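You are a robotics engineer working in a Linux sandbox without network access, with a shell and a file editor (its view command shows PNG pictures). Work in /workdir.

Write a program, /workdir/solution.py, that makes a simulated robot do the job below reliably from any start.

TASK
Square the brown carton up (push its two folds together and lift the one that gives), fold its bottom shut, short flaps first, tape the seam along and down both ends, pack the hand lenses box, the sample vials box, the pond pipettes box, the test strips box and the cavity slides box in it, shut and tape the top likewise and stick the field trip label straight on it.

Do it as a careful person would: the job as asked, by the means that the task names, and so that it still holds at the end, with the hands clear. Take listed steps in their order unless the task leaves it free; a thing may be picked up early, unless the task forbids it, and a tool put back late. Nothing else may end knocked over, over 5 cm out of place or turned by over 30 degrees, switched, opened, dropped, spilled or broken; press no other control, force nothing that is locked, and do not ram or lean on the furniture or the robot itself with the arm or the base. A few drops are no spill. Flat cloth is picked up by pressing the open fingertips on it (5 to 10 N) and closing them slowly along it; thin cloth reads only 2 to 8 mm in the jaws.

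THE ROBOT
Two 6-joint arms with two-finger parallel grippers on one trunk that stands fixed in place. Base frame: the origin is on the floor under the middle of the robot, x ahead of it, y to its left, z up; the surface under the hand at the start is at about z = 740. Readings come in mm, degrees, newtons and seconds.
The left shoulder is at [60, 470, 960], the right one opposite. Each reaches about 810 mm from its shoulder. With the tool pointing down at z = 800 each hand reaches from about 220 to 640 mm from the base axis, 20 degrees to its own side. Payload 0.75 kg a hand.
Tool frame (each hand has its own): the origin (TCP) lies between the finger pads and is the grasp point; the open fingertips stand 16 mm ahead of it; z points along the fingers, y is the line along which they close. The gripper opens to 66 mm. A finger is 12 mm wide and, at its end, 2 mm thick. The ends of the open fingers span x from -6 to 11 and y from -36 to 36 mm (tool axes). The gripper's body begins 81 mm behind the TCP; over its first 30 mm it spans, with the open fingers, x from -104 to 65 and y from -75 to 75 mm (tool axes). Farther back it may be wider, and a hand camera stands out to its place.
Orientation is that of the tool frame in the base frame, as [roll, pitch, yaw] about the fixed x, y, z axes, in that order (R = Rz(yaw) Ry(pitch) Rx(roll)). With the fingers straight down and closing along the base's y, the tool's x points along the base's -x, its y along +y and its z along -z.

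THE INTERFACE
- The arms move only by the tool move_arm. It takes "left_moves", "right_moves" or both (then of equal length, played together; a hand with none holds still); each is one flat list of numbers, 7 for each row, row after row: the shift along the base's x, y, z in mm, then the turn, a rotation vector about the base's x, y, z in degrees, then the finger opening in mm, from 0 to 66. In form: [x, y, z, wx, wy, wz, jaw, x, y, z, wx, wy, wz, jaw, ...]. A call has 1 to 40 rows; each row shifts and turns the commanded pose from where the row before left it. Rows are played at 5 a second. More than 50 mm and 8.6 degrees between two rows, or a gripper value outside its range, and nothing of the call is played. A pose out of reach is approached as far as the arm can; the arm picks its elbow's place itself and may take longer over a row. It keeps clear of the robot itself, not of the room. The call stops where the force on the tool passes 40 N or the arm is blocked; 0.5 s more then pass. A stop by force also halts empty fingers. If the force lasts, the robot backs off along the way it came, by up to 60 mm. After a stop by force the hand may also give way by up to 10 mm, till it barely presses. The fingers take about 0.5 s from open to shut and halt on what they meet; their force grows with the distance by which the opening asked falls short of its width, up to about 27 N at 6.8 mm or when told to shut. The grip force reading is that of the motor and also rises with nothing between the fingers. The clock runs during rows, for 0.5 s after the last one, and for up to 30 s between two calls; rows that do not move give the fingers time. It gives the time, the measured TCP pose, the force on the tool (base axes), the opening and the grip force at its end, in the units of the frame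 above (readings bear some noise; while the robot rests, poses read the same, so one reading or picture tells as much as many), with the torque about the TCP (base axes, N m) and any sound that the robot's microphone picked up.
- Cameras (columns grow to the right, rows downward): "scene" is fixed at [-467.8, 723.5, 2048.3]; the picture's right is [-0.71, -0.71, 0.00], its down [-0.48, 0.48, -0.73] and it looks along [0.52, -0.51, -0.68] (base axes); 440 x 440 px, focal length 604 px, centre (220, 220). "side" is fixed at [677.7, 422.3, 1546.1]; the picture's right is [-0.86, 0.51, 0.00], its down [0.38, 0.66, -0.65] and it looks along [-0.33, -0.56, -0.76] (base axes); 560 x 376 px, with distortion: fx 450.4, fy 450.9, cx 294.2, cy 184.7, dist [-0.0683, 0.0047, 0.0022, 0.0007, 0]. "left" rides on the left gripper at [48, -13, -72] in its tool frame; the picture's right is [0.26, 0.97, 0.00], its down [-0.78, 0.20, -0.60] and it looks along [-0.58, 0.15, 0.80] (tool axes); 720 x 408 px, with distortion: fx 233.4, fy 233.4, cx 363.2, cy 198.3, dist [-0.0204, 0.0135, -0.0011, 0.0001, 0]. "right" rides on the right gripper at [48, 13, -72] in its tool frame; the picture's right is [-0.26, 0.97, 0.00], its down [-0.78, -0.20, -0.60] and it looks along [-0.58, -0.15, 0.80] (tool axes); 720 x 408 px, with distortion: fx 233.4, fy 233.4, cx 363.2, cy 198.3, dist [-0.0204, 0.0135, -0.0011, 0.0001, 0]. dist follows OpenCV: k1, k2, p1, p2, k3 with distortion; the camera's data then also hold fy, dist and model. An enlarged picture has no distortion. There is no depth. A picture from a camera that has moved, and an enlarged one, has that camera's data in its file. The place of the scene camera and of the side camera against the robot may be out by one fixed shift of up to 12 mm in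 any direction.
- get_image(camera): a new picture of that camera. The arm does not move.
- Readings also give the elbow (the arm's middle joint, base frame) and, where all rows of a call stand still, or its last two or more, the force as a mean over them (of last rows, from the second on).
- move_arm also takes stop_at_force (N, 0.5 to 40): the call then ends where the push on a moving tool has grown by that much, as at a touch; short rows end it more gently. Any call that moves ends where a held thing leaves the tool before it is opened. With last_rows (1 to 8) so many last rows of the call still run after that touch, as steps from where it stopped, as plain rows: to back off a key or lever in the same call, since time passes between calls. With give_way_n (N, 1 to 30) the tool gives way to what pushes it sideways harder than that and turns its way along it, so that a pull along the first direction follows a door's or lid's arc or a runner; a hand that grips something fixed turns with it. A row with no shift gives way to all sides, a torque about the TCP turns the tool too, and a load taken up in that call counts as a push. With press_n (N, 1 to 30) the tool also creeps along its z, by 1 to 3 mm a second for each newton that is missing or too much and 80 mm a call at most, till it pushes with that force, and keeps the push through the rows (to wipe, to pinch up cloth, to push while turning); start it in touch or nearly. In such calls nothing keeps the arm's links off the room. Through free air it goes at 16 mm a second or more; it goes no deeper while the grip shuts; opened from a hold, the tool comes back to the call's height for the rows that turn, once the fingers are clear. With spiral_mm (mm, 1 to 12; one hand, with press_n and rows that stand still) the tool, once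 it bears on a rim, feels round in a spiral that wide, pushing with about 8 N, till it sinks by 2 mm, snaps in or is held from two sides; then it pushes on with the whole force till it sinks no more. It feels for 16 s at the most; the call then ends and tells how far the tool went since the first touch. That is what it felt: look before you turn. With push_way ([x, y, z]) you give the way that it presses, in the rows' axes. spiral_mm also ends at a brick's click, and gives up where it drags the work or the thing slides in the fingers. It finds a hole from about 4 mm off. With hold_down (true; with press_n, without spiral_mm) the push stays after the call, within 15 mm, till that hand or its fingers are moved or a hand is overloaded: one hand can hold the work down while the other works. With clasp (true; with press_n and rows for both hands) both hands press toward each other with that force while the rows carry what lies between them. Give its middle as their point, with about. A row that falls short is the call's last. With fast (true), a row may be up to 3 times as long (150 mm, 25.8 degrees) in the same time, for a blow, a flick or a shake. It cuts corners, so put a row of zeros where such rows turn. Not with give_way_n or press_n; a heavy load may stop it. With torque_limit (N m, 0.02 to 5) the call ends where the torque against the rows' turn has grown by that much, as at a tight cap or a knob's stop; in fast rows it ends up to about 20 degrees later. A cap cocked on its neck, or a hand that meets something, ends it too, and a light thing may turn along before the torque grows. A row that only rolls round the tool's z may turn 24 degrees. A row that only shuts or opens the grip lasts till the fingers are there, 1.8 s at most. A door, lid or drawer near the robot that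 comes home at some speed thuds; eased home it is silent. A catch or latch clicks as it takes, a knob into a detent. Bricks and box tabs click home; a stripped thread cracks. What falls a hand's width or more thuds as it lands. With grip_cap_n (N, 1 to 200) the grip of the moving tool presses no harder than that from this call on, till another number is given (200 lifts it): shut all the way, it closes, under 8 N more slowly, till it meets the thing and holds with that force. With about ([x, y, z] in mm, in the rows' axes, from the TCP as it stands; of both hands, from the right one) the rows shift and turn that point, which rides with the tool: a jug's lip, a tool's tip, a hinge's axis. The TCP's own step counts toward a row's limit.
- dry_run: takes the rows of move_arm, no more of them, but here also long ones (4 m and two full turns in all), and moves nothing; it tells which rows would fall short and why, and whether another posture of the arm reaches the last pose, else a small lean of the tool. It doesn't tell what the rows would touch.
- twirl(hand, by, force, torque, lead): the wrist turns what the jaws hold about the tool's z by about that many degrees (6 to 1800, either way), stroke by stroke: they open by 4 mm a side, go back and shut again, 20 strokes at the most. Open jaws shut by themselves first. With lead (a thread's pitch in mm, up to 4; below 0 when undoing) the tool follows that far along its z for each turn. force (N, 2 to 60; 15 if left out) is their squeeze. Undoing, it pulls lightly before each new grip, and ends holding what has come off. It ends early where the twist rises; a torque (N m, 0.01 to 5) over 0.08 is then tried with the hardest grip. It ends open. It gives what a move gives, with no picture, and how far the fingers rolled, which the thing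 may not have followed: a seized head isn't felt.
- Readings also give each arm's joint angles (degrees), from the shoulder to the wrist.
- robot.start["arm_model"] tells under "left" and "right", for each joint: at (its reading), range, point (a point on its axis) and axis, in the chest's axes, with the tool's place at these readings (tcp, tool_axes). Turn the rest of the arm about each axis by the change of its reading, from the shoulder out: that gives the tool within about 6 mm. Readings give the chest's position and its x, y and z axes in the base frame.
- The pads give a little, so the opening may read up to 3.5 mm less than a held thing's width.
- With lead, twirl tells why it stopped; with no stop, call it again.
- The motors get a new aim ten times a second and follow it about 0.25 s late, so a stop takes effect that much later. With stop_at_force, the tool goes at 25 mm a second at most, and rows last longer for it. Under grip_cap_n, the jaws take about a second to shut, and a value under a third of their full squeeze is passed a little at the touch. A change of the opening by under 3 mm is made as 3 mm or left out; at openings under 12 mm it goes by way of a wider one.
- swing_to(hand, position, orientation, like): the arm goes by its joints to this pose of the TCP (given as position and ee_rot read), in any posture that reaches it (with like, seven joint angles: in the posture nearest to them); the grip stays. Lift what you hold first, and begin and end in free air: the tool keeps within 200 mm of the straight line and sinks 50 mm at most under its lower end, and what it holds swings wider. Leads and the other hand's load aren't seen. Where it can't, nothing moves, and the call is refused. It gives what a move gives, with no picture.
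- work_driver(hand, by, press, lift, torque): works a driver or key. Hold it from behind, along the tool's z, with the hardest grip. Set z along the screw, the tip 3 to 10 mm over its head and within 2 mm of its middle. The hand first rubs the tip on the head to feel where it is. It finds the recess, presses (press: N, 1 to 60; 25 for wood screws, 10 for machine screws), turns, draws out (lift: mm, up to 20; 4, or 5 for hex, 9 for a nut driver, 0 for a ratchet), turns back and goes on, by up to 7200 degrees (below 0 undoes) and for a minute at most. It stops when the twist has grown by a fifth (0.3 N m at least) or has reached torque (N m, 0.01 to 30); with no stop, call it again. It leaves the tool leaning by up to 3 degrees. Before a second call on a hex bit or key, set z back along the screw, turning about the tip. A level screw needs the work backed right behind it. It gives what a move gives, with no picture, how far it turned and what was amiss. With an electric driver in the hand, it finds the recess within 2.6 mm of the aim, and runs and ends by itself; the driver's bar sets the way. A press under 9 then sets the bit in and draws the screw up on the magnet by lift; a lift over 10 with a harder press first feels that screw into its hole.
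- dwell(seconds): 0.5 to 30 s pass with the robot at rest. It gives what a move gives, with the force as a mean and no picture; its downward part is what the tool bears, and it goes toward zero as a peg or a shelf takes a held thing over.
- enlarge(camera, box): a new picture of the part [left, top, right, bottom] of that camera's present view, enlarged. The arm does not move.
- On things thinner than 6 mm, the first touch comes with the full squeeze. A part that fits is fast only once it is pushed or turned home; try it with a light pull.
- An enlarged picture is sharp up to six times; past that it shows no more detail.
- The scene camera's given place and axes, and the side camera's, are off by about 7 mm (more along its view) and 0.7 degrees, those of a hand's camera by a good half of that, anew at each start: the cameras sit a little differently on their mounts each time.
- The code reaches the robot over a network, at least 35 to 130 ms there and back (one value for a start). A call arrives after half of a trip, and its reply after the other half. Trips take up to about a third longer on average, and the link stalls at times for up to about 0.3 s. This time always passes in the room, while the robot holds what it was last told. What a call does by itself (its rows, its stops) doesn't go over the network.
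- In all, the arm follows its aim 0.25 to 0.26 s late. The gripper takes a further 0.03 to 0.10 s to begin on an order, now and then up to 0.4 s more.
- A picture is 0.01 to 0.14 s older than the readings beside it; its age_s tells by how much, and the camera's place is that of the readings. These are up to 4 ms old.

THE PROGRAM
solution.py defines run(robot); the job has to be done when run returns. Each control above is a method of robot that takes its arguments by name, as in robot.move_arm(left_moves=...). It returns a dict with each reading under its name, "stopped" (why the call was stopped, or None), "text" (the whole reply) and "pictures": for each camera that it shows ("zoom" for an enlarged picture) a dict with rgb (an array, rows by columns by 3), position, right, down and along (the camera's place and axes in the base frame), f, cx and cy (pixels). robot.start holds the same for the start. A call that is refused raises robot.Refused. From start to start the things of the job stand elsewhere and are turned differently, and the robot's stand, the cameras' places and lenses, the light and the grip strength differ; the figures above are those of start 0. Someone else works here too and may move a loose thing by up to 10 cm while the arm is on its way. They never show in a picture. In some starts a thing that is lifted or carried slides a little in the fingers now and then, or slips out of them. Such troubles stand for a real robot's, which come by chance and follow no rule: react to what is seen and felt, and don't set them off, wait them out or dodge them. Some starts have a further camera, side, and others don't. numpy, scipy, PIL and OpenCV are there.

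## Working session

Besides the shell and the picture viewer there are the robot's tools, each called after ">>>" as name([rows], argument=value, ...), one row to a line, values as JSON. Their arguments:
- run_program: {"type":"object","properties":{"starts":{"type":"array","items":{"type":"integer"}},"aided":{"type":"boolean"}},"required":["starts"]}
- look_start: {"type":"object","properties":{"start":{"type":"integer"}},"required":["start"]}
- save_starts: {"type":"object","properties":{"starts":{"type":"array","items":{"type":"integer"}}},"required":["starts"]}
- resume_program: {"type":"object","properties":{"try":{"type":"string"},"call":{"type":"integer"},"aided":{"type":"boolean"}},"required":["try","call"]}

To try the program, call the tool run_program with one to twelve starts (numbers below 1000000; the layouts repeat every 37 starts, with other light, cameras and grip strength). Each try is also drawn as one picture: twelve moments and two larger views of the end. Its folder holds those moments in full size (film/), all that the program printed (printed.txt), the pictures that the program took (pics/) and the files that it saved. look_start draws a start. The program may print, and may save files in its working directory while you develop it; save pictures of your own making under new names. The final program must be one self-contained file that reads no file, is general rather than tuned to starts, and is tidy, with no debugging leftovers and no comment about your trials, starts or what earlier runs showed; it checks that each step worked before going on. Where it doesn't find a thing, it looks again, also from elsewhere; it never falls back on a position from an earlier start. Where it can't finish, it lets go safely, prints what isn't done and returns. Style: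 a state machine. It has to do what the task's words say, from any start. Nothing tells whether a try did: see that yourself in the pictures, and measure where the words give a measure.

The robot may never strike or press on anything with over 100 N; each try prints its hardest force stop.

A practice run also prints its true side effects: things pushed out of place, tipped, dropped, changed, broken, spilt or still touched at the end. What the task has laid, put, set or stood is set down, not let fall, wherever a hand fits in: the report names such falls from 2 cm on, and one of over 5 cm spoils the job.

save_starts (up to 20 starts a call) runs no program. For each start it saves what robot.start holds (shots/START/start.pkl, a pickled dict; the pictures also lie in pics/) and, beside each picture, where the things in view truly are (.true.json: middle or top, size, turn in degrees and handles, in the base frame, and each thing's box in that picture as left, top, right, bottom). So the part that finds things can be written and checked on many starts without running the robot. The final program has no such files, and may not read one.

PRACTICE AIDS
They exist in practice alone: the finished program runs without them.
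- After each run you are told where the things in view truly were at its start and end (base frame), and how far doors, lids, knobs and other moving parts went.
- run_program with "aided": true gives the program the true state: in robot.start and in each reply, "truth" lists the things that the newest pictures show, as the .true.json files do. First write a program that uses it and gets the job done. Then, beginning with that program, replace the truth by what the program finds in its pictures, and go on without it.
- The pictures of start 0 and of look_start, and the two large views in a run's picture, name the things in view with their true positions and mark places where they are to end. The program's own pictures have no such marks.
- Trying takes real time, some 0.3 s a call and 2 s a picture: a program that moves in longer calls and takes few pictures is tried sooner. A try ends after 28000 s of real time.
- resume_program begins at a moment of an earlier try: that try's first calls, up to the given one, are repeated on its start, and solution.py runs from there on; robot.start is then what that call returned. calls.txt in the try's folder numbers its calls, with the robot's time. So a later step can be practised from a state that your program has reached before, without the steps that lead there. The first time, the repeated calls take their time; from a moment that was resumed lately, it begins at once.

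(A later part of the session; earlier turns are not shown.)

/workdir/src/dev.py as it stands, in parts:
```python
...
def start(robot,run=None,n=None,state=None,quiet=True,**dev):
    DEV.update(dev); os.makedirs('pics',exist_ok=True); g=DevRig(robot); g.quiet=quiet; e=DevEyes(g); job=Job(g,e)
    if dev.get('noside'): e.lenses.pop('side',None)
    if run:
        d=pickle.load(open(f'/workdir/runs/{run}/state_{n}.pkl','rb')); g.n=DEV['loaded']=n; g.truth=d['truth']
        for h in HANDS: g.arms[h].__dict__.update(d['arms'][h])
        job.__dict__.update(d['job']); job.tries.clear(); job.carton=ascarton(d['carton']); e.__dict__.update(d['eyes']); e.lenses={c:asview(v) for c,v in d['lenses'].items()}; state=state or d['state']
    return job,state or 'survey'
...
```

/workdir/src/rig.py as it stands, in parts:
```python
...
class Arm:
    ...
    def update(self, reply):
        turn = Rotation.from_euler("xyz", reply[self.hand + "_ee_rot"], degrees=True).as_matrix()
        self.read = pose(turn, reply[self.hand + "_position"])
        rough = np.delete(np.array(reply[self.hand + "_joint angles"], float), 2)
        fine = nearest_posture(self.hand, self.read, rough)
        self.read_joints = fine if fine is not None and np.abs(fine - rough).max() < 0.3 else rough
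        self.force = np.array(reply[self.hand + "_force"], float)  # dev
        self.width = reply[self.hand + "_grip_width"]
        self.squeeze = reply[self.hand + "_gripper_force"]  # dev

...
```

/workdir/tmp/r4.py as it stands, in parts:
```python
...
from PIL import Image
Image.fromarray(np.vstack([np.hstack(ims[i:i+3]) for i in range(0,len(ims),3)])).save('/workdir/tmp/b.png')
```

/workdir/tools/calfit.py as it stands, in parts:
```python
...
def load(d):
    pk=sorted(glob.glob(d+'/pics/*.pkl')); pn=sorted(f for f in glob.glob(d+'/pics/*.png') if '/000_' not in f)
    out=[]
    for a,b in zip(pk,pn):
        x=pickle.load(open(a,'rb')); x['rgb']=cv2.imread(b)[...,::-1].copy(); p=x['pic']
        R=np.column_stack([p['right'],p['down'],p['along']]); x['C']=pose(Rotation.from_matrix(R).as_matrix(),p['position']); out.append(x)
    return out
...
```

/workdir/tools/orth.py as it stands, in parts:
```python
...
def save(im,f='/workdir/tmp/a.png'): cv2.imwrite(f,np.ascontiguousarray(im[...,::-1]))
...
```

>>> run_program(starts=[11103,11104,11105,11106,11107,11110,11112,11115,11117,11118])

```text
start 11103: the program ran to its end; ended at 1264 s after 880 calls; force stops 0; side effects: none; picture: runs/171_start11103/film.png
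truly, at the start (base frame, mm): brown carton middle [352.0, -262.0, 743.0], turned -100.0 degrees; hand lenses box middle [301.0, 65.0, 756.0], turned 169.0 degrees; brown carton inside top [313.0, -256.0, 815.0], turned -100.0 degrees; sample vials box middle [374.0, -25.0, 757.0], turned -18.0 degrees; pond pipettes box middle [400.0, 89.0, 754.0], turned -89.0 degrees; test strips box middle [520.0, 184.0, 753.0], turned 179.0 degrees; cavity slides box middle [500.0, 88.0, 751.0], turned 158.0 degrees; field trip label middle [635.0, -134.0, 815.0], turned -106.0 degrees; brown carton back top flap middle [408.0, -414.0, 752.0], turned to 0.0 degrees (shut 90.0, open 0.0); brown carton back wall middle [328.0, -400.0, 752.0], turned to 178.0 degrees (shut 90.0, open 0.0); brown carton front top flap middle [432.0, -276.0, 743.0], turned to 0.0 degrees (shut 90.0, open 0.0); brown carton back bottom flap middle [248.0, -386.0, 752.0], turned to 0.0 degrees (shut 90.0, open 0.0); brown carton left top flap middle [434.0, -241.0, 750.0], turned to 0.0 degrees (shut 90.0, open 0.0); brown carton left wall middle [358.0, -228.0, 750.0], turned to 2.0 degrees (shut 90.0, open 0.0); brown carton front bottom flap middle [271.0, -249.0, 743.0], turned to 0.0 degrees (shut 90.0, open 0.0); brown carton left bottom flap middle [281.0, -215.0, 750.0], turned to 0.0 degrees (shut 90.0, open 0.0)
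truly, at the end (base frame, mm): brown carton middle [432.0, -170.0, 789.0], turned -97.0 degrees; hand lenses box middle [367.0, -127.0, 764.0], turned 174.0 degrees; brown carton inside top [361.0, -162.0, 749.0], turned -97.0 degrees; sample vials box middle [359.0, -197.0, 765.0], turned 174.0 degrees; pond pipettes box middle [360.0, -162.0, 796.0], turned 171.0 degrees; test strips box middle [353.0, -113.0, 794.0], turned 173.0 degrees; cavity slides box middle [340.0, -214.0, 794.0], turned 173.0 degrees; field trip label middle [393.0, -165.0, 837.0], turned -6.0 degrees; brown carton right top flap middle [351.0, -235.0, 831.0], turned to 90.0 degrees (shut 90.0, open 0.0); brown carton right wall middle [348.0, -271.0, 789.0], turned to 87.3 degrees (shut 90.0, open 0.0); red tape gun middle [493.0, -623.0, 769.0], turned 11.0 degrees; brown carton back top flap middle [325.0, -164.0, 834.0], turned to 90.2 degrees (shut 90.0, open 0.0); brown carton front top flap middle [397.0, -166.0, 834.0], turned to 90.3 degrees (shut 90.0, open 0.0); brown carton back wall middle [289.0, -159.0, 789.0], turned to 92.7 degrees (shut 90.0, open 0.0)
truly, parts that move: brown carton back top flap turns from 90 (shut) to 0 (open) degrees: 0 at the start, -64.9 to 90.3 on the way, 90.2 at the end; brown carton back wall turns from 90 (shut) to 0 (open) degrees: 178 at the start, 45 to 178 on the way, 92.7 at the end; brown carton front top flap turns from 90 (shut) to 0 (open) degrees: 0 at the start, -100.3 to 90.4 on the way, 90.3 at the end; brown carton back bottom flap turns from 90 (shut) to 0 (open) degrees: 0 at the start, -8.5 to 90.3 on the way, 90 at the end; brown carton left top flap turns from 90 (shut) to 0 (open) degrees: 0 at the start, -61.4 to 109 on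 the way, 90 at the end; brown carton left wall turns from 90 (shut) to 0 (open) degrees: 2 at the start, 2 to 135 on the way, 87.3 at the end; brown carton front bottom flap turns from 90 (shut) to 0 (open) degrees: 0 at the start, -1.3 to 90.3 on the way, 90 at the end; brown carton left bottom flap turns from 90 (shut) to 0 (open) degrees: 0 at the start, 0 to 106.1 on the way, 89.7 at the end
pack_boxes: the cavity slides box is not to be seen
The job is done.

start 11104: the program ran to its end; ended at 1169 s after 818 calls; force stops 0; side effects: none; picture: runs/171_start11104/film.png
truly, at the start (base frame, mm): brown carton middle [386.0, -146.0, 743.0], turned -72.0 degrees; hand lenses box middle [314.0, 55.0, 756.0], turned 19.0 degrees; brown carton inside top [348.0, -158.0, 815.0], turned -72.0 degrees; sample vials box middle [539.0, 153.0, 757.0], turned 14.0 degrees; pond pipettes box middle [361.0, 176.0, 754.0], turned 9.0 degrees; test strips box middle [380.0, 287.0, 753.0], turned 52.0 degrees; cavity slides box middle [492.0, 39.0, 751.0], turned -151.0 degrees; field trip label middle [596.0, -66.0, 815.0], turned -79.0 degrees; brown carton left bottom flap middle [301.0, -136.0, 750.0], turned to 0.0 degrees (shut 90.0, open 0.0); brown carton front bottom flap middle [308.0, -170.0, 743.0], turned to 0.0 degrees (shut 90.0, open 0.0); brown carton left wall middle [375.0, -112.0, 750.0], turned to 2.0 degrees (shut 90.0, open 0.0); brown carton left top flap middle [449.0, -88.0, 750.0], turned to 0.0 degrees (shut 90.0, open 0.0); brown carton back bottom flap middle [351.0, -304.0, 752.0], turned to 0.0 degrees (shut 90.0, open 0.0); brown carton back wall middle [429.0, -279.0, 752.0], turned to 178.0 degrees (shut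 90.0, open 0.0); brown carton front top flap middle [463.0, -121.0, 743.0], turned to 0.0 degrees (shut 90.0, open 0.0); brown carton back top flap middle [506.0, -254.0, 752.0], turned to 0.0 degrees (shut 90.0, open 0.0)
truly, at the end (base frame, mm): brown carton middle [445.0, -148.0, 789.0], turned -92.0 degrees; hand lenses box middle [375.0, -107.0, 765.0], turned 178.0 degrees; brown carton inside top [373.0, -145.0, 749.0], turned -92.0 degrees; sample vials box middle [375.0, -175.0, 765.0], turned 179.0 degrees; pond pipettes box middle [373.0, -143.0, 795.0], turned 174.0 degrees; test strips box middle [360.0, -93.0, 794.0], turned 178.0 degrees; cavity slides box middle [357.0, -196.0, 794.0], turned 177.0 degrees; field trip label middle [408.0, -147.0, 837.0], turned -3.0 degrees; red tape gun middle [387.0, -566.0, 769.0], turned -3.0 degrees; brown carton right top flap middle [370.0, -219.0, 831.0], turned to 89.9 degrees (shut 90.0, open 0.0); brown carton right wall middle [370.0, -254.0, 789.0], turned to 88.0 degrees (shut 90.0, open 0.0); brown carton back top flap middle [337.0, -149.0, 834.0], turned to 90.2 degrees (shut 90.0, open 0.0); brown carton front top flap middle [409.0, -146.0, 834.0], turned to 90.2 degrees (shut 90.0, open 0.0); brown carton back wall middle [301.0, -148.0, 789.0], turned to 92.0 degrees (shut 90.0, open 0.0)
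truly, parts that move: brown carton left bottom flap turns from 90 (shut) to 0 (open) degrees: 0 at the start, 0 to 105.1 on the way, 89.7 at the end; brown carton front bottom flap turns from 90 (shut) to 0 (open) degrees: 0 at the start, -2.2 to 90.4 on the way, 90 at the end; brown carton left wall turns from 90 (shut) to 0 (open) degrees: 2 at the start, 2 to 135 on the way, 88 at the end; brown carton left top flap turns from 90 (shut) to 0 (open) degrees: 0 at the start, -60.6 to 109.2 on the way, 89.9 at the end; brown carton back bottom flap turns from 90 (shut) to 0 (open) degrees: 0 at the start, -9.7 to 90.2 on the way, 90 at the end; brown carton back wall turns from 90 (shut) to 0 (open) degrees: 178 at the start, 45 to 178 on the way, 92 at the end; brown carton front top flap turns from 90 (shut) to 0 (open) degrees: 0 at the start, -102.8 to 90.2 on the way, 90.2 at the end; brown carton back top flap turns from 90 (shut) to 0 (open) degrees: 0 at the start, -75.4 to 90.3 on the way, 90.2 at the end
The job is done.

start 11105: the program ran to its end; ended at 1243 s after 896 calls; force stops 0; side effects: none; picture: runs/171_start11105/film.png
truly, at the start (base frame, mm): brown carton middle [284.0, -173.0, 743.0], turned -95.0 degrees; hand lenses box middle [285.0, 153.0, 756.0], turned -177.0 degrees; brown carton inside top [245.0, -170.0, 815.0], turned -95.0 degrees; sample vials box middle [513.0, 109.0, 757.0], turned 143.0 degrees; pond pipettes box middle [389.0, 139.0, 754.0], turned 65.0 degrees; test strips box middle [267.0, 290.0, 753.0], turned 147.0 degrees; cavity slides box middle [290.0, 66.0, 751.0], turned 153.0 degrees; field trip label middle [511.0, -57.0, 815.0], turned -87.0 degrees; brown carton left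 top flap middle [364.0, -145.0, 750.0], turned to 0.0 degrees (shut 90.0, open 0.0); brown carton front top flap middle [365.0, -180.0, 743.0], turned to 0.0 degrees (shut 90.0, open 0.0); brown carton left wall middle [287.0, -138.0, 750.0], turned to 2.0 degrees (shut 90.0, open 0.0); brown carton back top flap middle [354.0, -319.0, 752.0], turned to 0.0 degrees (shut 90.0, open 0.0); brown carton back wall middle [273.0, -313.0, 752.0], turned to 178.0 degrees (shut 90.0, open 0.0); brown carton right top flap middle [347.0, -354.0, 746.0], turned to -0.0 degrees (shut 90.0, open 0.0); brown carton left bottom flap middle [210.0, -132.0, 750.0], turned to 0.0 degrees (shut 90.0, open 0.0); brown carton front bottom flap middle [203.0, -167.0, 743.0], turned to 0.0 degrees (shut 90.0, open 0.0)
truly, at the end (base frame, mm): brown carton middle [419.0, -152.0, 789.0], turned -92.0 degrees; hand lenses box middle [348.0, -114.0, 764.0], turned 178.0 degrees; brown carton inside top [347.0, -149.0, 749.0], turned -92.0 degrees; sample vials box middle [344.0, -181.0, 765.0], turned 178.0 degrees; pond pipettes box middle [338.0, -150.0, 795.0], turned 177.0 degrees; test strips box middle [330.0, -99.0, 794.0], turned 178.0 degrees; cavity slides box middle [329.0, -202.0, 794.0], turned 178.0 degrees; field trip label middle [380.0, -155.0, 836.0], turned -2.0 degrees; red tape gun middle [392.0, -557.0, 769.0], turned -4.0 degrees; brown carton right top flap middle [343.0, -224.0, 831.0], turned to 89.8 degrees (shut 90.0, open 0.0); brown carton right wall middle [344.0, -259.0, 789.0], turned to 87.2 degrees (shut 90.0, open 0.0); brown carton back top flap middle [311.0, -155.0, 834.0], turned to 90.2 degrees (shut 90.0, open 0.0); brown carton front top flap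 middle [383.0, -151.0, 834.0], turned to 90.1 degrees (shut 90.0, open 0.0); brown carton right bottom flap middle [343.0, -224.0, 747.0], turned to 89.7 degrees (shut 90.0, open 0.0)
truly, parts that move: brown carton left top flap turns from 90 (shut) to 0 (open) degrees: 0 at the start, -59.5 to 109 on the way, 89.8 at the end; brown carton front top flap turns from 90 (shut) to 0 (open) degrees: 0 at the start, -94.8 to 90.2 on the way, 90.1 at the end; brown carton left wall turns from 90 (shut) to 0 (open) degrees: 2 at the start, 2 to 135 on the way, 87.2 at the end; brown carton back top flap turns from 90 (shut) to 0 (open) degrees: 0 at the start, -74.4 to 90.8 on the way, 90.2 at the end; brown carton back wall turns from 90 (shut) to 0 (open) degrees: 178 at the start, 45 to 178 on the way, 92.8 at the end; brown carton right top flap turns from 90 (shut) to 0 (open) degrees: -0 at the start, -78.6 to 109.1 on the way, 89.8 at the end; brown carton left bottom flap turns from 90 (shut) to 0 (open) degrees: 0 at the start, 0 to 103.2 on the way, 89.7 at the end; brown carton front bottom flap turns from 90 (shut) to 0 (open) degrees: 0 at the start, -6.1 to 90.3 on the way, 90 at the end
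pack_boxes: the cavity slides box is not where it was
The job is done.

start 11106: the program ran to its end; ended at 1195 s after 811 calls; force stops 0; side effects: none; picture: runs/171_start11106/film.png
truly, at the start (base frame, mm): brown carton middle [358.0, -195.0, 743.0], turned -96.0 degrees; hand lenses box middle [368.0, 31.0, 756.0], turned 90.0 degrees; brown carton inside top [319.0, -191.0, 815.0], turned -96.0 degrees; sample vials box middle [491.0, 51.0, 757.0], turned 72.0 degrees; pond pipettes box middle [417.0, 201.0, 754.0], turned 137.0 degrees; test strips box middle [288.0, 131.0, 753.0], turned 90.0 degrees; cavity slides box middle [293.0, 253.0, 751.0], turned -77.0 degrees; field trip label middle [598.0, -88.0, 815.0], turned -112.0 degrees; brown carton left wall middle [362.0, -160.0, 750.0], turned to 2.0 degrees (shut 90.0, open 0.0); brown carton left top flap middle [439.0, -169.0, 750.0], turned to 0.0 degrees (shut 90.0, open 0.0); brown carton front top flap middle [439.0, -204.0, 743.0], turned to 0.0 degrees (shut 90.0, open 0.0); brown carton left bottom flap middle [285.0, -152.0, 750.0], turned to 0.0 degrees (shut 90.0, open 0.0); brown carton front bottom flap middle [277.0, -186.0, 743.0], turned to 0.0 degrees (shut 90.0, open 0.0); brown carton back wall middle [342.0, -334.0, 752.0], turned to 178.0 degrees (shut 90.0, open 0.0); brown carton back top flap middle [423.0, -344.0, 752.0], turned to 0.0 degrees (shut 90.0, open 0.0); brown carton back bottom flap middle [262.0, -325.0, 752.0], turned to 0.0 degrees (shut 90.0, open 0.0)
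truly, at the end (base frame, mm): brown carton middle [436.0, -148.0, 789.0], turned -92.0 degrees; hand lenses box middle [368.0, -111.0, 764.0], turned 178.0 degrees; brown carton inside top [364.0, -146.0, 749.0], turned -92.0 degrees; sample vials box middle [366.0, -182.0, 765.0], turned 177.0 degrees; pond pipettes box middle [364.0, -150.0, 796.0], turned 175.0 degrees; test strips box middle [352.0, -100.0, 794.0], turned 178.0 degrees; cavity slides box middle [350.0, -202.0, 794.0], turned 178.0 degrees; field trip label middle [330.0, -147.0, 836.0], turned 179.0 degrees; red tape gun middle [405.0, -616.0, 769.0], turned -7.0 degrees; brown carton right top flap middle [361.0, -220.0, 831.0], turned to 89.9 degrees (shut 90.0, open 0.0); brown carton right wall middle [361.0, -256.0, 789.0], turned to 87.8 degrees (shut 90.0, open 0.0); brown carton back top flap middle [328.0, -151.0, 834.0], turned to 90.3 degrees (shut 90.0, open 0.0); brown carton front top flap middle [400.0, -147.0, 835.0], turned to 89.9 degrees (shut 90.0, open 0.0)
truly, parts that move: brown carton left wall turns from 90 (shut) to 0 (open) degrees: 2 at the start, 2 to 135 on the way, 87.8 at the end; brown carton left top flap turns from 90 (shut) to 0 (open) degrees: 0 at the start, -58.1 to 109.1 on the way, 89.9 at the end; brown carton front top flap turns from 90 (shut) to 0 (open) degrees: 0 at the start, -98.5 to 90 on the way, 89.9 at the end; brown carton left bottom flap turns from 90 (shut) to 0 (open) degrees: 0 at the start, 0 to 105.1 on the way, 89.7 at the end; brown carton front bottom flap turns from 90 (shut) to 0 (open) degrees: 0 at the start, -4.6 to 90.4 on the way, 90 at the end; brown carton back wall turns from 90 (shut) to 0 (open) degrees: 178 at the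 start, 45 to 178 on the way, 92.2 at the end; brown carton back top flap turns from 90 (shut) to 0 (open) degrees: 0 at the start, -73.1 to 90.3 on the way, 90.3 at the end; brown carton back bottom flap turns from 90 (shut) to 0 (open) degrees: 0 at the start, -9.4 to 90.2 on the way, 90 at the end
The job is done.

start 11107: the program ran to its end; ended at 1230 s after 867 calls; force stops 0; side effects: none; picture: runs/171_start11107/film.png
truly, at the start (base frame, mm): brown carton middle [408.0, -100.0, 743.0], turned -104.0 degrees; hand lenses box middle [546.0, 43.0, 756.0], turned -86.0 degrees; brown carton inside top [370.0, -91.0, 815.0], turned -104.0 degrees; sample vials box middle [409.0, 133.0, 757.0], turned -12.0 degrees; pond pipettes box middle [219.0, 67.0, 755.0], turned -99.0 degrees; test strips box middle [285.0, 196.0, 753.0], turned 101.0 degrees; cavity slides box middle [420.0, 255.0, 751.0], turned -62.0 degrees; field trip label middle [632.0, 59.0, 815.0], turned -104.0 degrees; brown carton left bottom flap middle [342.0, -48.0, 750.0], turned to 0.0 degrees (shut 90.0, open 0.0); brown carton front bottom flap middle [329.0, -81.0, 743.0], turned to 0.0 degrees (shut 90.0, open 0.0); brown carton back bottom flap middle [296.0, -217.0, 752.0], turned to 0.0 degrees (shut 90.0, open 0.0); brown carton left wall middle [417.0, -66.0, 750.0], turned to 2.0 degrees (shut 90.0, open 0.0); brown carton back wall middle [375.0, -236.0, 752.0], turned to 178.0 degrees (shut 90.0, open 0.0); brown carton left top flap middle [492.0, -85.0, 750.0], turned to 0.0 degrees (shut 90.0, open 0.0); brown carton front top flap middle [487.0, -120.0, 743.0], turned to 0.0 degrees (shut 90.0, open 0.0); brown carton back top flap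 middle [454.0, -256.0, 752.0], turned to 0.0 degrees (shut 90.0, open 0.0)
truly, at the end (base frame, mm): brown carton middle [425.0, -156.0, 789.0], turned -95.0 degrees; hand lenses box middle [360.0, -115.0, 764.0], turned 174.0 degrees; brown carton inside top [353.0, -149.0, 749.0], turned -95.0 degrees; sample vials box middle [353.0, -185.0, 765.0], turned 175.0 degrees; pond pipettes box middle [350.0, -154.0, 796.0], turned 174.0 degrees; test strips box middle [346.0, -102.0, 794.0], turned 173.0 degrees; cavity slides box middle [336.0, -203.0, 794.0], turned 174.0 degrees; field trip label middle [385.0, -156.0, 837.0], turned 175.0 degrees; red tape gun middle [409.0, -487.0, 769.0], turned 21.0 degrees; brown carton right top flap middle [345.0, -223.0, 831.0], turned to 90.0 degrees (shut 90.0, open 0.0); brown carton right wall middle [343.0, -259.0, 789.0], turned to 87.3 degrees (shut 90.0, open 0.0); brown carton back top flap middle [317.0, -153.0, 834.0], turned to 90.2 degrees (shut 90.0, open 0.0); brown carton front top flap middle [389.0, -153.0, 834.0], turned to 90.3 degrees (shut 90.0, open 0.0)
truly, parts that move: brown carton left bottom flap turns from 90 (shut) to 0 (open) degrees: 0 at the start, 0 to 104.7 on the way, 89.7 at the end; brown carton front bottom flap turns from 90 (shut) to 0 (open) degrees: 0 at the start, -3.8 to 90.4 on the way, 90 at the end; brown carton back bottom flap turns from 90 (shut) to 0 (open) degrees: 0 at the start, -8.1 to 90.3 on the way, 90 at the end; brown carton left wall turns from 90 (shut) to 0 (open) degrees: 2 at the start, 2 to 135 on the way, 87.3 at the end; brown carton back wall turns from 90 (shut) to 0 (open) degrees: 178 at the start, 45 to 178 on the way, 92.7 at the end; brown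 carton left top flap turns from 90 (shut) to 0 (open) degrees: 0 at the start, -58.6 to 109.1 on the way, 90 at the end; brown carton front top flap turns from 90 (shut) to 0 (open) degrees: 0 at the start, -98.6 to 90.4 on the way, 90.3 at the end; brown carton back top flap turns from 90 (shut) to 0 (open) degrees: 0 at the start, -60.1 to 90.3 on the way, 90.2 at the end
clear_site: no hand gets at the hand lenses box
The job is done.

start 11110: the program ran to its end; ended at 1280 s after 870 calls; force stops 0; side effects: none; picture: runs/171_start11110/film.png
truly, at the start (base frame, mm): brown carton middle [386.0, -222.0, 743.0], turned -90.0 degrees; hand lenses box middle [260.0, 22.0, 756.0], turned 110.0 degrees; brown carton inside top [347.0, -222.0, 815.0], turned -90.0 degrees; sample vials box middle [495.0, 161.0, 757.0], turned -101.0 degrees; pond pipettes box middle [245.0, 262.0, 754.0], turned 32.0 degrees; test strips box middle [484.0, 49.0, 753.0], turned 128.0 degrees; cavity slides box middle [401.0, 137.0, 751.0], turned 87.0 degrees; field trip label middle [594.0, -43.0, 815.0], turned -94.0 degrees; brown carton left wall middle [386.0, -187.0, 750.0], turned to 2.0 degrees (shut 90.0, open 0.0); brown carton front top flap middle [468.0, -222.0, 743.0], turned to 0.0 degrees (shut 90.0, open 0.0); brown carton back wall middle [387.0, -362.0, 752.0], turned to 178.0 degrees (shut 90.0, open 0.0); brown carton left top flap middle [464.0, -186.0, 750.0], turned to 0.0 degrees (shut 90.0, open 0.0); brown carton back top flap middle [468.0, -362.0, 752.0], turned to 0.0 degrees (shut 90.0, open 0.0); brown carton front bottom flap middle [305.0, -222.0, 743.0], turned to 0.0 degrees (shut 90.0, open 0.0); brown carton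 left bottom flap middle [309.0, -187.0, 750.0], turned to 0.0 degrees (shut 90.0, open 0.0); brown carton back bottom flap middle [305.0, -362.0, 752.0], turned to 0.0 degrees (shut 90.0, open 0.0)
truly, at the end (base frame, mm): brown carton middle [435.0, -158.0, 789.0], turned -92.0 degrees; hand lenses box middle [361.0, -115.0, 765.0], turned 177.0 degrees; brown carton inside top [363.0, -155.0, 749.0], turned -92.0 degrees; sample vials box middle [356.0, -184.0, 765.0], turned 177.0 degrees; pond pipettes box middle [347.0, -154.0, 795.0], turned -2.0 degrees; test strips box middle [346.0, -102.0, 794.0], turned 177.0 degrees; cavity slides box middle [342.0, -202.0, 794.0], turned 177.0 degrees; field trip label middle [396.0, -159.0, 837.0], turned -3.0 degrees; red tape gun middle [363.0, -600.0, 769.0], turned 4.0 degrees; brown carton right top flap middle [358.0, -229.0, 831.0], turned to 89.8 degrees (shut 90.0, open 0.0); brown carton right wall middle [358.0, -265.0, 789.0], turned to 87.4 degrees (shut 90.0, open 0.0); brown carton back top flap middle [326.0, -160.0, 834.0], turned to 90.1 degrees (shut 90.0, open 0.0); brown carton front top flap middle [399.0, -157.0, 835.0], turned to 89.5 degrees (shut 90.0, open 0.0); brown carton back wall middle [291.0, -158.0, 789.0], turned to 92.6 degrees (shut 90.0, open 0.0)
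truly, parts that move: brown carton left wall turns from 90 (shut) to 0 (open) degrees: 2 at the start, 2 to 135 on the way, 87.4 at the end; brown carton front top flap turns from 90 (shut) to 0 (open) degrees: 0 at the start, -97.4 to 89.6 on the way, 89.5 at the end; brown carton back wall turns from 90 (shut) to 0 (open) degrees: 178 at the start, 45 to 178 on the way, 92.6 at the end; brown carton left top flap turns from 90 (shut) to 0 (open) degrees: 0 at the start, -53.1 to 109.5 on the way, 89.8 at the end; brown carton back top flap turns from 90 (shut) to 0 (open) degrees: 0 at the start, -64.1 to 90.3 on the way, 90.1 at the end; brown carton front bottom flap turns from 90 (shut) to 0 (open) degrees: 0 at the start, -2.4 to 90.3 on the way, 90 at the end; brown carton left bottom flap turns from 90 (shut) to 0 (open) degrees: 0 at the start, -0.3 to 111.4 on the way, 89.7 at the end; brown carton back bottom flap turns from 90 (shut) to 0 (open) degrees: 0 at the start, -8.5 to 90 on the way, 90 at the end
clear_site: a move fell short: stopped in row 6 (left hand): the held thing left the tool; the commanded pose is now the measured one
The job is done.

start 11112: the program ran to its end; ended at 1271 s after 937 calls; force stops 0; side effects: none; picture: runs/171_start11112/film.png
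truly, at the start (base frame, mm): brown carton middle [397.0, -173.0, 743.0], turned -74.0 degrees; hand lenses box middle [373.0, 65.0, 756.0], turned 18.0 degrees; brown carton inside top [359.0, -184.0, 815.0], turned -74.0 degrees; sample vials box middle [575.0, 71.0, 757.0], turned 123.0 degrees; pond pipettes box middle [431.0, 216.0, 754.0], turned 109.0 degrees; test strips box middle [524.0, 245.0, 753.0], turned 51.0 degrees; cavity slides box middle [332.0, 171.0, 751.0], turned -12.0 degrees; field trip label middle [650.0, -77.0, 815.0], turned -91.0 degrees; brown carton back wall middle [436.0, -307.0, 752.0], turned to 178.0 degrees (shut 90.0, open 0.0); brown carton back bottom flap middle [358.0, -330.0, 752.0], turned to 0.0 degrees (shut 90.0, open 0.0); brown carton back top flap middle [514.0, -285.0, 752.0], turned to 0.0 degrees (shut 90.0, open 0.0); brown carton left wall middle [388.0, -139.0, 750.0], turned to 2.0 degrees (shut 90.0, open 0.0); brown carton front bottom flap middle [319.0, -195.0, 743.0], turned to 0.0 degrees (shut 90.0, open 0.0); brown carton front top flap middle [475.0, -150.0, 743.0], turned to 0.0 degrees (shut 90.0, open 0.0); brown carton left bottom flap middle [313.0, -161.0, 750.0], turned to 0.0 degrees (shut 90.0, open 0.0); brown carton left top flap middle [462.0, -118.0, 750.0], turned to 0.0 degrees (shut 90.0, open 0.0)
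truly, at the end (base frame, mm): brown carton middle [439.0, -157.0, 789.0], turned -90.0 degrees; brown carton inside top [368.0, -156.0, 749.0], turned -90.0 degrees; sample vials box middle [366.0, -188.0, 765.0], turned 179.0 degrees; pond pipettes box middle [364.0, -156.0, 795.0], turned 178.0 degrees; test strips box middle [347.0, -106.0, 794.0], turned 179.0 degrees; cavity slides box middle [347.0, -209.0, 794.0], turned 179.0 degrees; field trip label middle [401.0, -160.0, 837.0], turned 0.0 degrees; brown carton right top flap middle [366.0, -231.0, 831.0], turned to 89.7 degrees (shut 90.0, open 0.0); red tape gun middle [473.0, -556.0, 769.0], turned 8.0 degrees; brown carton right wall middle [367.0, -266.0, 789.0], turned to 87.4 degrees (shut 90.0, open 0.0); brown carton back top flap middle [331.0, -162.0, 835.0], turned to 90.0 degrees (shut 90.0, open 0.0); brown carton front top flap middle [404.0, -156.0, 835.0], turned to 90.0 degrees (shut 90.0, open 0.0); brown carton back wall middle [296.0, -162.0, 789.0], turned to 92.6 degrees (shut 90.0, open 0.0)
truly, parts that move: brown carton back wall turns from 90 (shut) to 0 (open) degrees: 178 at the start, 45 to 178 on the way, 92.6 at the end; brown carton back bottom flap turns from 90 (shut) to 0 (open) degrees: 0 at the start, -6.5 to 90.2 on the way, 90 at the end; brown carton back top flap turns from 90 (shut) to 0 (open) degrees: 0 at the start, -73.6 to 90.1 on the way, 90 at the end; brown carton left wall turns from 90 (shut) to 0 (open) degrees: 2 at the start, 2 to 135 on the way, 87.4 at the end; brown carton front bottom flap turns from 90 (shut) to 0 (open) degrees: 0 at the start, -2.9 to 90.3 on the way, 90 at the end; brown carton front top flap turns from 90 (shut) to 0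 (open) degrees: 0 at the start, -96.9 to 90.1 on the way, 90 at the end; brown carton left bottom flap turns from 90 (shut) to 0 (open) degrees: 0 at the start, -1 to 101.9 on the way, 89.7 at the end; brown carton left top flap turns from 90 (shut) to 0 (open) degrees: 0 at the start, -57 to 109.2 on the way, 89.7 at the end
tape_left_wall: the roller does not stand on the seam
The job is done.

start 11115: the program ran to its end; ended at 1150 s after 809 calls; force stops 0; side effects: none; picture: runs/171_start11115/film.png
truly, at the start (base frame, mm): brown carton middle [411.0, -152.0, 743.0], turned -124.0 degrees; hand lenses box middle [380.0, 184.0, 756.0], turned -88.0 degrees; brown carton inside top [379.0, -130.0, 815.0], turned -124.0 degrees; sample vials box middle [465.0, 81.0, 757.0], turned 61.0 degrees; pond pipettes box middle [517.0, 231.0, 754.0], turned 78.0 degrees; test strips box middle [593.0, 173.0, 753.0], turned 96.0 degrees; cavity slides box middle [317.0, 314.0, 751.0], turned -149.0 degrees; field trip label middle [609.0, -108.0, 815.0], turned -86.0 degrees; brown carton left wall middle [431.0, -124.0, 750.0], turned to 2.0 degrees (shut 90.0, open 0.0); brown carton back wall middle [332.0, -268.0, 752.0], turned to 178.0 degrees (shut 90.0, open 0.0); brown carton front bottom flap middle [344.0, -107.0, 743.0], turned to 0.0 degrees (shut 90.0, open 0.0); brown carton left bottom flap middle [367.0, -80.0, 750.0], turned to 0.0 degrees (shut 90.0, open 0.0); brown carton back bottom flap middle [265.0, -222.0, 752.0], turned to 0.0 degrees (shut 90.0, open 0.0); brown carton front top flap middle [479.0, -198.0, 743.0], turned to 0.0 degrees (shut 90.0, open 0.0); brown carton left top flap middle [495.0, -167.0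, 750.0], turned to 0.0 degrees (shut 90.0, open 0.0); brown carton back top flap middle [399.0, -314.0, 752.0], turned to 0.0 degrees (shut 90.0, open 0.0)
truly, at the end (base frame, mm): brown carton middle [430.0, -146.0, 789.0], turned -91.0 degrees; hand lenses box middle [357.0, -107.0, 765.0], turned 179.0 degrees; brown carton inside top [358.0, -145.0, 749.0], turned -91.0 degrees; sample vials box middle [354.0, -175.0, 765.0], turned 179.0 degrees; pond pipettes box middle [350.0, -143.0, 794.0], turned -179.0 degrees; test strips box middle [342.0, -93.0, 794.0], turned 178.0 degrees; cavity slides box middle [338.0, -191.0, 794.0], turned 178.0 degrees; field trip label middle [388.0, -148.0, 836.0], turned -1.0 degrees; brown carton right top flap middle [355.0, -219.0, 831.0], turned to 90.0 degrees (shut 90.0, open 0.0); red tape gun middle [491.0, -546.0, 769.0], turned 12.0 degrees; brown carton right wall middle [355.0, -255.0, 789.0], turned to 87.3 degrees (shut 90.0, open 0.0); brown carton back top flap middle [322.0, -150.0, 834.0], turned to 90.2 degrees (shut 90.0, open 0.0); brown carton front top flap middle [394.0, -146.0, 834.0], turned to 90.3 degrees (shut 90.0, open 0.0); brown carton back wall middle [286.0, -150.0, 789.0], turned to 92.7 degrees (shut 90.0, open 0.0)
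truly, parts that move: brown carton left wall turns from 90 (shut) to 0 (open) degrees: 2 at the start, 2 to 135 on the way, 87.3 at the end; brown carton back wall turns from 90 (shut) to 0 (open) degrees: 178 at the start, 45 to 178 on the way, 92.7 at the end; brown carton front bottom flap turns from 90 (shut) to 0 (open) degrees: 0 at the start, -1.7 to 90.4 on the way, 90 at the end; brown carton left bottom flap turns from 90 (shut) to 0 (open) degrees: 0 at the start, 0 to 103.9 on the way, 89.7 at the end; brown carton back bottom flap turns from 90 (shut) to 0 (open) degrees: 0 at the start, -9.2 to 90.2 on the way, 90 at the end; brown carton front top flap turns from 90 (shut) to 0 (open) degrees: 0 at the start, -96 to 90.3 on the way, 90.3 at the end; brown carton left top flap turns from 90 (shut) to 0 (open) degrees: 0 at the start, -55.1 to 109.3 on the way, 90 at the end; brown carton back top flap turns from 90 (shut) to 0 (open) degrees: 0 at the start, -62.8 to 90.3 on the way, 90.2 at the end
The job is done.

start 11117: the program ran to its end; ended at 1339 s after 934 calls; force stops 0; side effects: none; picture: runs/171_start11117/film.png
truly, at the start (base frame, mm): brown carton middle [336.0, -130.0, 743.0], turned -96.0 degrees; hand lenses box middle [310.0, 114.0, 756.0], turned -177.0 degrees; brown carton inside top [297.0, -126.0, 815.0], turned -96.0 degrees; sample vials box middle [274.0, 245.0, 757.0], turned 27.0 degrees; pond pipettes box middle [394.0, 274.0, 754.0], turned -152.0 degrees; test strips box middle [558.0, 225.0, 753.0], turned -111.0 degrees; cavity slides box middle [572.0, 91.0, 751.0], turned 36.0 degrees; field trip label middle [562.0, -37.0, 815.0], turned -99.0 degrees; brown carton back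 top flap middle [403.0, -278.0, 752.0], turned to 0.0 degrees (shut 90.0, open 0.0); brown carton back wall middle [322.0, -269.0, 752.0], turned to 178.0 degrees (shut 90.0, open 0.0); brown carton front top flap middle [417.0, -138.0, 743.0], turned to 0.0 degrees (shut 90.0, open 0.0); brown carton left top flap middle [417.0, -103.0, 750.0], turned to 0.0 degrees (shut 90.0, open 0.0); brown carton left wall middle [340.0, -95.0, 750.0], turned to 2.0 degrees (shut 90.0, open 0.0); brown carton right top flap middle [396.0, -312.0, 746.0], turned to -0.0 degrees (shut 90.0, open 0.0); brown carton right wall middle [319.0, -305.0, 746.0], turned to 2.0 degrees (shut 90.0, open 0.0); brown carton back bottom flap middle [241.0, -261.0, 752.0], turned to 0.0 degrees (shut 90.0, open 0.0)
truly, at the end (base frame, mm): brown carton middle [441.0, -152.0, 789.0], turned -92.0 degrees; hand lenses box middle [373.0, -114.0, 764.0], turned 179.0 degrees; brown carton inside top [370.0, -149.0, 749.0], turned -92.0 degrees; sample vials box middle [370.0, -185.0, 765.0], turned -180.0 degrees; pond pipettes box middle [367.0, -152.0, 796.0], turned 178.0 degrees; test strips box middle [354.0, -100.0, 794.0], turned 179.0 degrees; cavity slides box middle [353.0, -206.0, 794.0], turned 179.0 degrees; field trip label middle [399.0, -153.0, 837.0], turned -2.0 degrees; brown carton right top flap middle [365.0, -224.0, 831.0], turned to 89.9 degrees (shut 90.0, open 0.0); brown carton back top flap middle [333.0, -154.0, 834.0], turned to 90.2 degrees (shut 90.0, open 0.0); brown carton right wall middle [366.0, -259.0, 789.0], turned to 87.4 degrees (shut 90.0, open 0.0); brown carton back wall middle [298.0, -153.0, 789.0], turned to 92.6 degrees (shut 90.0, open 0.0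); brown carton front top flap middle [406.0, -151.0, 834.0], turned to 90.2 degrees (shut 90.0, open 0.0); brown carton left top flap middle [373.0, -81.0, 831.0], turned to 89.9 degrees (shut 90.0, open 0.0); brown carton right bottom flap middle [365.0, -224.0, 747.0], turned to 89.7 degrees (shut 90.0, open 0.0); brown carton back bottom flap middle [333.0, -154.0, 743.0], turned to 90.0 degrees (shut 90.0, open 0.0)
truly, parts that move: brown carton back top flap turns from 90 (shut) to 0 (open) degrees: 0 at the start, -74.4 to 90.3 on the way, 90.2 at the end; brown carton back wall turns from 90 (shut) to 0 (open) degrees: 178 at the start, 45 to 178 on the way, 92.6 at the end; brown carton front top flap turns from 90 (shut) to 0 (open) degrees: 0 at the start, -97 to 90.2 on the way, 90.2 at the end; brown carton left top flap turns from 90 (shut) to 0 (open) degrees: 0 at the start, -60.3 to 108.1 on the way, 89.9 at the end; brown carton left wall turns from 90 (shut) to 0 (open) degrees: 2 at the start, 2 to 135 on the way, 87.4 at the end; brown carton right top flap turns from 90 (shut) to 0 (open) degrees: -0 at the start, -76.7 to 110.5 on the way, 89.9 at the end; brown carton right wall turns from 90 (shut) to 0 (open) degrees: 2 at the start, 2 to 135 on the way, 87.4 at the end; brown carton back bottom flap turns from 90 (shut) to 0 (open) degrees: 0 at the start, -9.5 to 90.1 on the way, 90 at the end
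check_tape: there is no tape on the right wall
The job is done.

start 11118: the program ran to its end; ended at 1225 s after 819 calls; force stops 0; side effects: none; picture: runs/171_start11118/film.png
truly, at the start (base frame, mm): brown carton middle [394.0, -146.0, 743.0], turned -53.0 degrees; hand lenses box middle [337.0, 88.0, 756.0], turned -1.0 degrees; brown carton inside top [362.0, -170.0, 815.0], turned -53.0 degrees; sample vials box middle [476.0, 81.0, 757.0], turned 60.0 degrees; pond pipettes box middle [401.0, 225.0, 754.0], turned -112.0 degrees; test strips box middle [293.0, 188.0, 753.0], turned -129.0 degrees; cavity slides box middle [528.0, 201.0, 751.0], turned 95.0 degrees; field trip label middle [653.0, -79.0, 815.0], turned -111.0 degrees; brown carton front bottom flap middle [329.0, -195.0, 743.0], turned to 0.0 degrees (shut 90.0, open 0.0); brown carton left bottom flap middle [311.0, -165.0, 750.0], turned to 0.0 degrees (shut 90.0, open 0.0); brown carton back bottom flap middle [413.0, -306.0, 752.0], turned to 0.0 degrees (shut 90.0, open 0.0); brown carton back wall middle [478.0, -257.0, 752.0], turned to 178.0 degrees (shut 90.0, open 0.0); brown carton left wall middle [372.0, -118.0, 750.0], turned to 2.0 degrees (shut 90.0, open 0.0); brown carton right bottom flap middle [438.0, -332.0, 746.0], turned to -0.0 degrees (shut 90.0, open 0.0); brown carton front top flap middle [458.0, -97.0, 743.0], turned to 0.0 degrees (shut 90.0, open 0.0); brown carton left top flap middle [434.0, -71.0, 750.0], turned to 0.0 degrees (shut 90.0, open 0.0)
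truly, at the end (base frame, mm): brown carton middle [445.0, -151.0, 789.0], turned -94.0 degrees; hand lenses box middle [382.0, -107.0, 765.0], turned 176.0 degrees; brown carton inside top [373.0, -146.0, 749.0], turned -94.0 degrees; sample vials box middle [379.0, -180.0, 765.0], turned 175.0 degrees; pond pipettes box middle [375.0, -149.0, 796.0], turned 175.0 degrees; test strips box middle [369.0, -95.0, 794.0], turned 176.0 degrees; cavity slides box middle [355.0, -201.0, 794.0], turned 174.0 degrees; field trip label middle [403.0, -143.0, 837.0], turned -4.0 degrees; brown carton right top flap middle [366.0, -220.0, 831.0], turned to 89.9 degrees (shut 90.0, open 0.0); brown carton back top flap middle [336.0, -150.0, 834.0], turned to 90.2 degrees (shut 90.0, open 0.0); brown carton right wall middle [366.0, -256.0, 789.0], turned to 87.3 degrees (shut 90.0, open 0.0); brown carton back wall middle [301.0, -148.0, 789.0], turned to 92.7 degrees (shut 90.0, open 0.0); brown carton front top flap middle [409.0, -149.0, 834.0], turned to 90.2 degrees (shut 90.0, open 0.0); brown carton left top flap middle [379.0, -78.0, 831.0], turned to 89.9 degrees (shut 90.0, open 0.0); brown carton right bottom flap middle [366.0, -220.0, 747.0], turned to 89.7 degrees (shut 90.0, open 0.0); brown carton back bottom flap middle [336.0, -150.0, 743.0], turned to 90.0 degrees (shut 90.0, open 0.0)
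truly, parts that move: brown carton front bottom flap turns from 90 (shut) to 0 (open) degrees: 0 at the start, -3.1 to 90.4 on the way, 90 at the end; brown carton left bottom flap turns from 90 (shut) to 0 (open) degrees: 0 at the start, 0 to 106.1 on the way, 89.7 at the end; brown carton back bottom flap turns from 90 (shut) to 0 (open) degrees: 0 at the start, -8.1 to 90.1 on the way, 90 at the end; brown carton back wall turns from 90 (shut) to 0 (open) degrees: 178 at the start, 45 to 178 on the way, 92.7 at the end; brown carton left wall turns from 90 (shut) to 0 (open) degrees: 2 at the start, 2 to 135 on the way, 87.3 at the end; brown carton right bottom flap turns from 90 (shut) to 0 (open) degrees: -0 at the start, -0 to 106.8 on the way, 89.7 at the end; brown carton front top flap turns from 90 (shut) to 0 (open) degrees: 0 at the start, -97.2 to 90.2 on the way, 90.2 at the end; brown carton left top flap turns from 90 (shut) to 0 (open) degrees: 0 at the start, -59.8 to 109 on the way, 89.9 at the end
The job is done.
```

```bash
cd /workdir; pkill -f 'tools/mem[.]sh'; awk '{if($4>m){m=$4;l=$0} if(!a||$3<a)a=$3}END{print "peak",l,"least avail",a}' tmp/mem.txt; python3 tools/ends.py '171_*'
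```

```text
peak 10:57:35 avail 1965 222 221 221 220 220 220 220 175 172 165  least avail 1835
21
```

View /workdir/tmp/a.png

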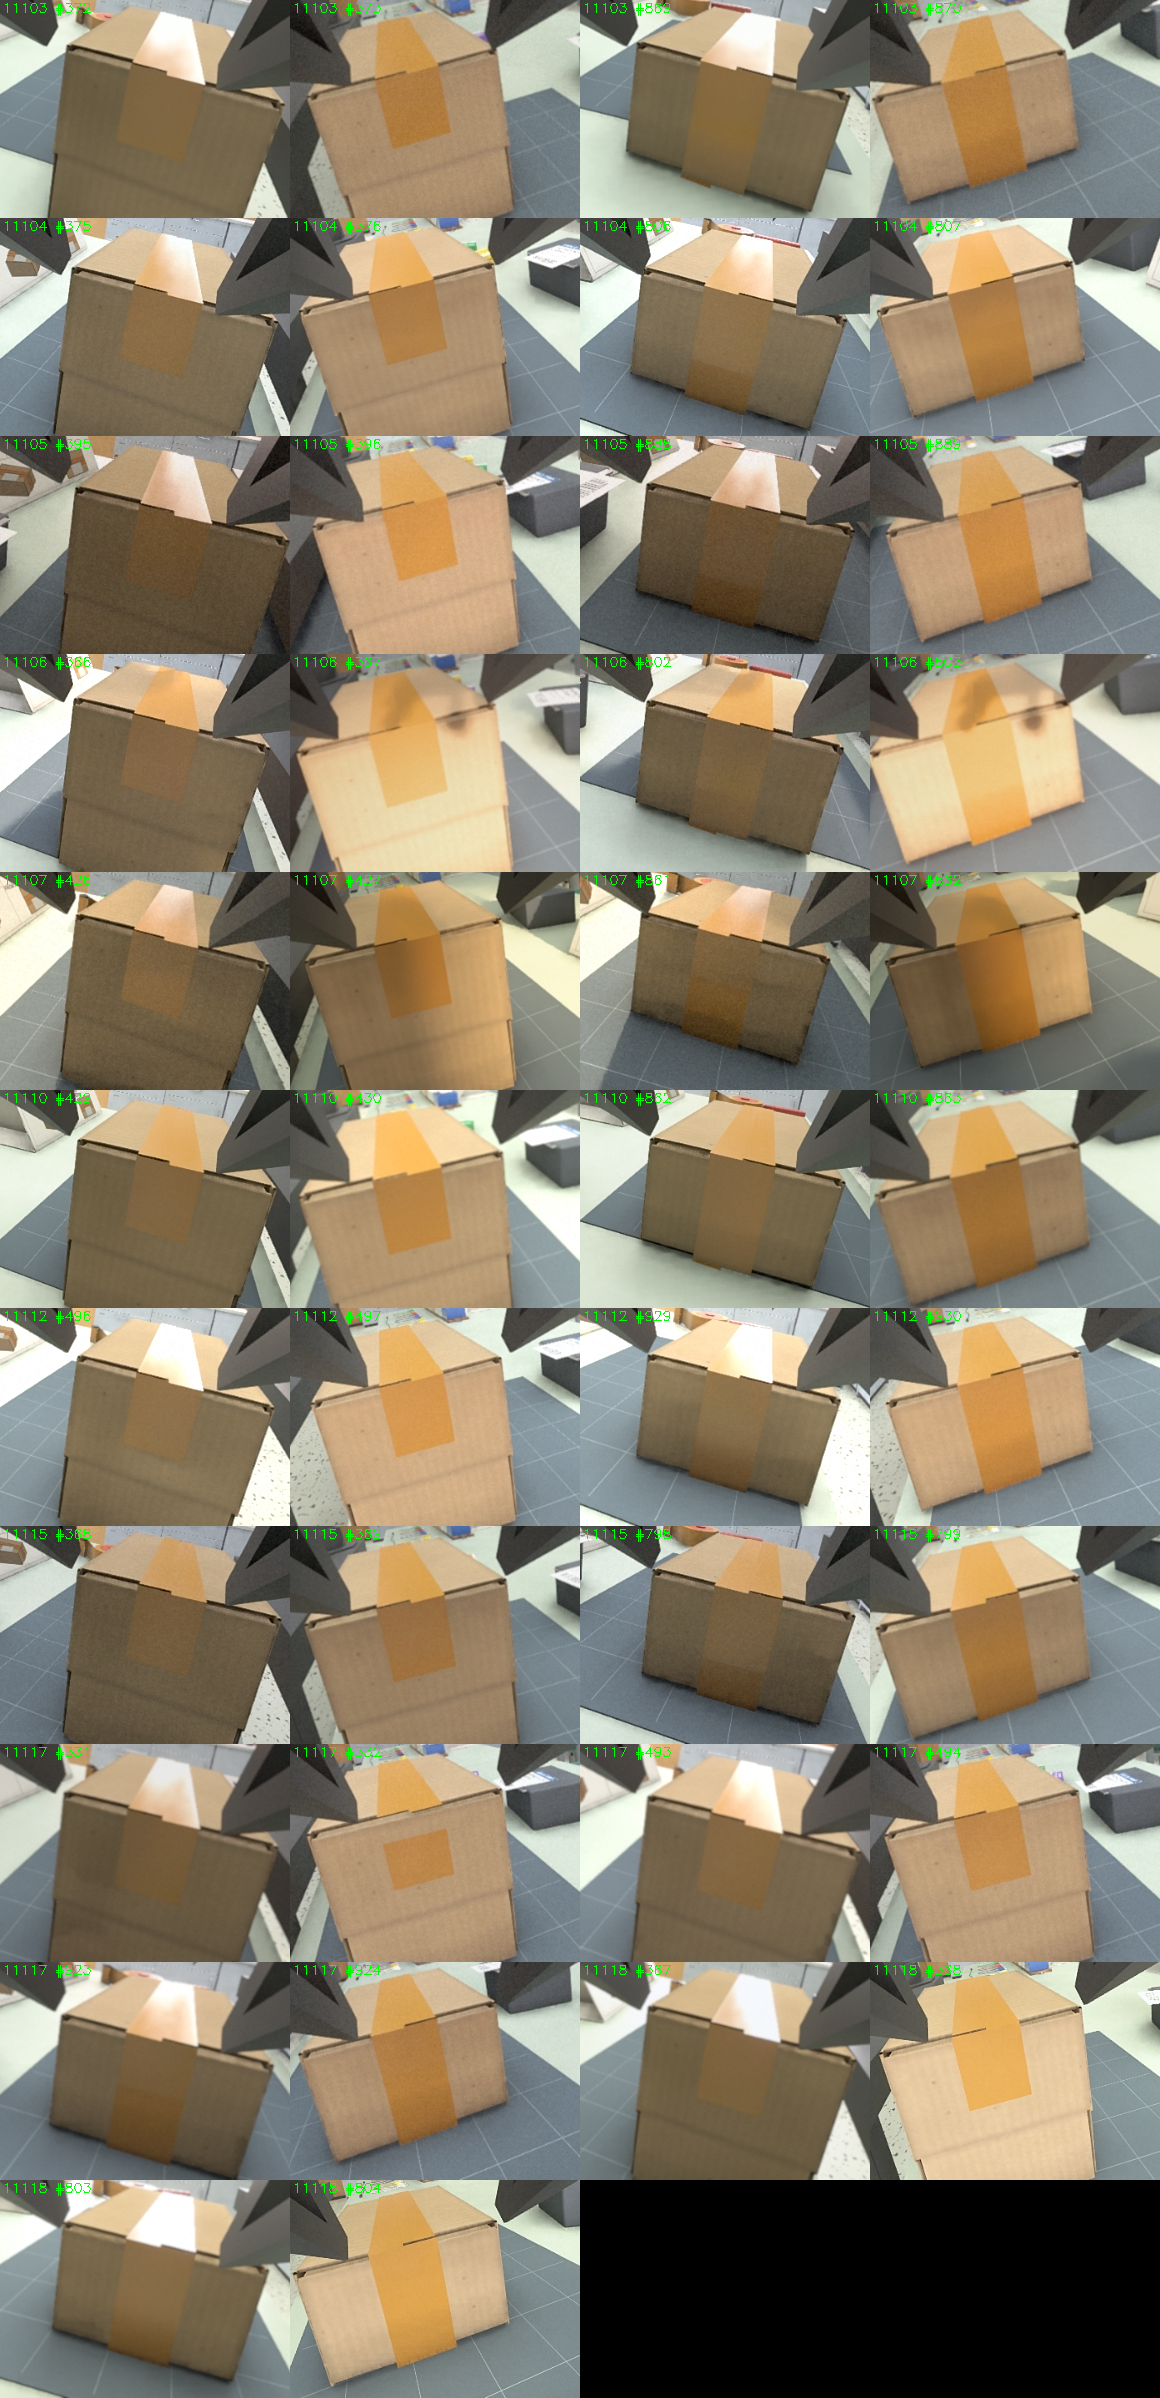

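```bash
cd /workdir; ls runs/171_start11112/film; ls runs/171_start11112/pics | grep png | sort -n | tail -22 | tr '\n' ' '
cat > tools/labels.py <<'E'
# labels.py RUNGLOB : last enlarged fixed-camera picture of the labelled carton -> tmp/b.png
import sys,glob,json,numpy as np,cv2
from PIL import Image
ims=[]
for run in sorted(glob.glob('/workdir/runs/'+sys.argv[1]),key=lambda r:int(r.split('start')[-1])):
    fs=sorted(glob.glob(run+'/pics/*.json'),key=lambda f:int(f.split('/')[-1].split('_')[0]))[-14:]; best=None
    for f in fs:
        d=json.load(open(f)); d=d['camera'] if isinstance(d.get('camera'),dict) else d
        v=np.array([365,-152,830])-d['position']; z=v@d['along']; im=Image.open(f[:-4]+'png'); u=np.array([v@d['right'],v@d['down']])/z*d['f']+(d['cx'],d['cy']); r=135*d['f']/z
        if z>0 and (u>r*.5).all() and (u<np.array(im.size)-r*.5).all() and 'zoom' not in f: best=(f,u,r)
    if best is None: print('none',run); continue
    f,u,r=best; im=np.array(Image.open(f[:-4]+'png').convert('RGB').crop((*(u-r).astype(int),*(u+r).astype(int))).resize((300,300))); cv2.putText(im,run.split('start')[-1]+' '+f.split('/')[-1][:-5],(2,12),0,.45,(0,200,0)); ims.append(im)
while len(ims)%4: ims.append(ims[0]*0)
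Image.fromarray(np.vstack([np.hstack(ims[i:i+4]) for i in range(0,len(ims),4)])).save('/workdir/tmp/b.png')
E
python3 tools/labels.py '171_*'
```

```text
00_0s.png
01_45s.png
02_95s.png
03_142s.png
04_206s.png
05_286s.png
06_448s.png
07_623s.png
08_810s.png
09_948s.png
10_1113s.png
11_1271s.png
938_zoom.png 940_zoom.png 941_right.png 942_zoom.png 943_zoom.png 948_zoom.png 949_right.png 950_zoom.png 951_zoom.png 954_left.png 955_right.png 956_zoom.png 957_zoom.png 958_left.png 959_right.png 960_zoom.png 961_zoom.png 990_zoom.png 991_zoom.png 992_zoom.png 993_zoom.png 994_zoom.png none /workdir/runs/171_start11106
```

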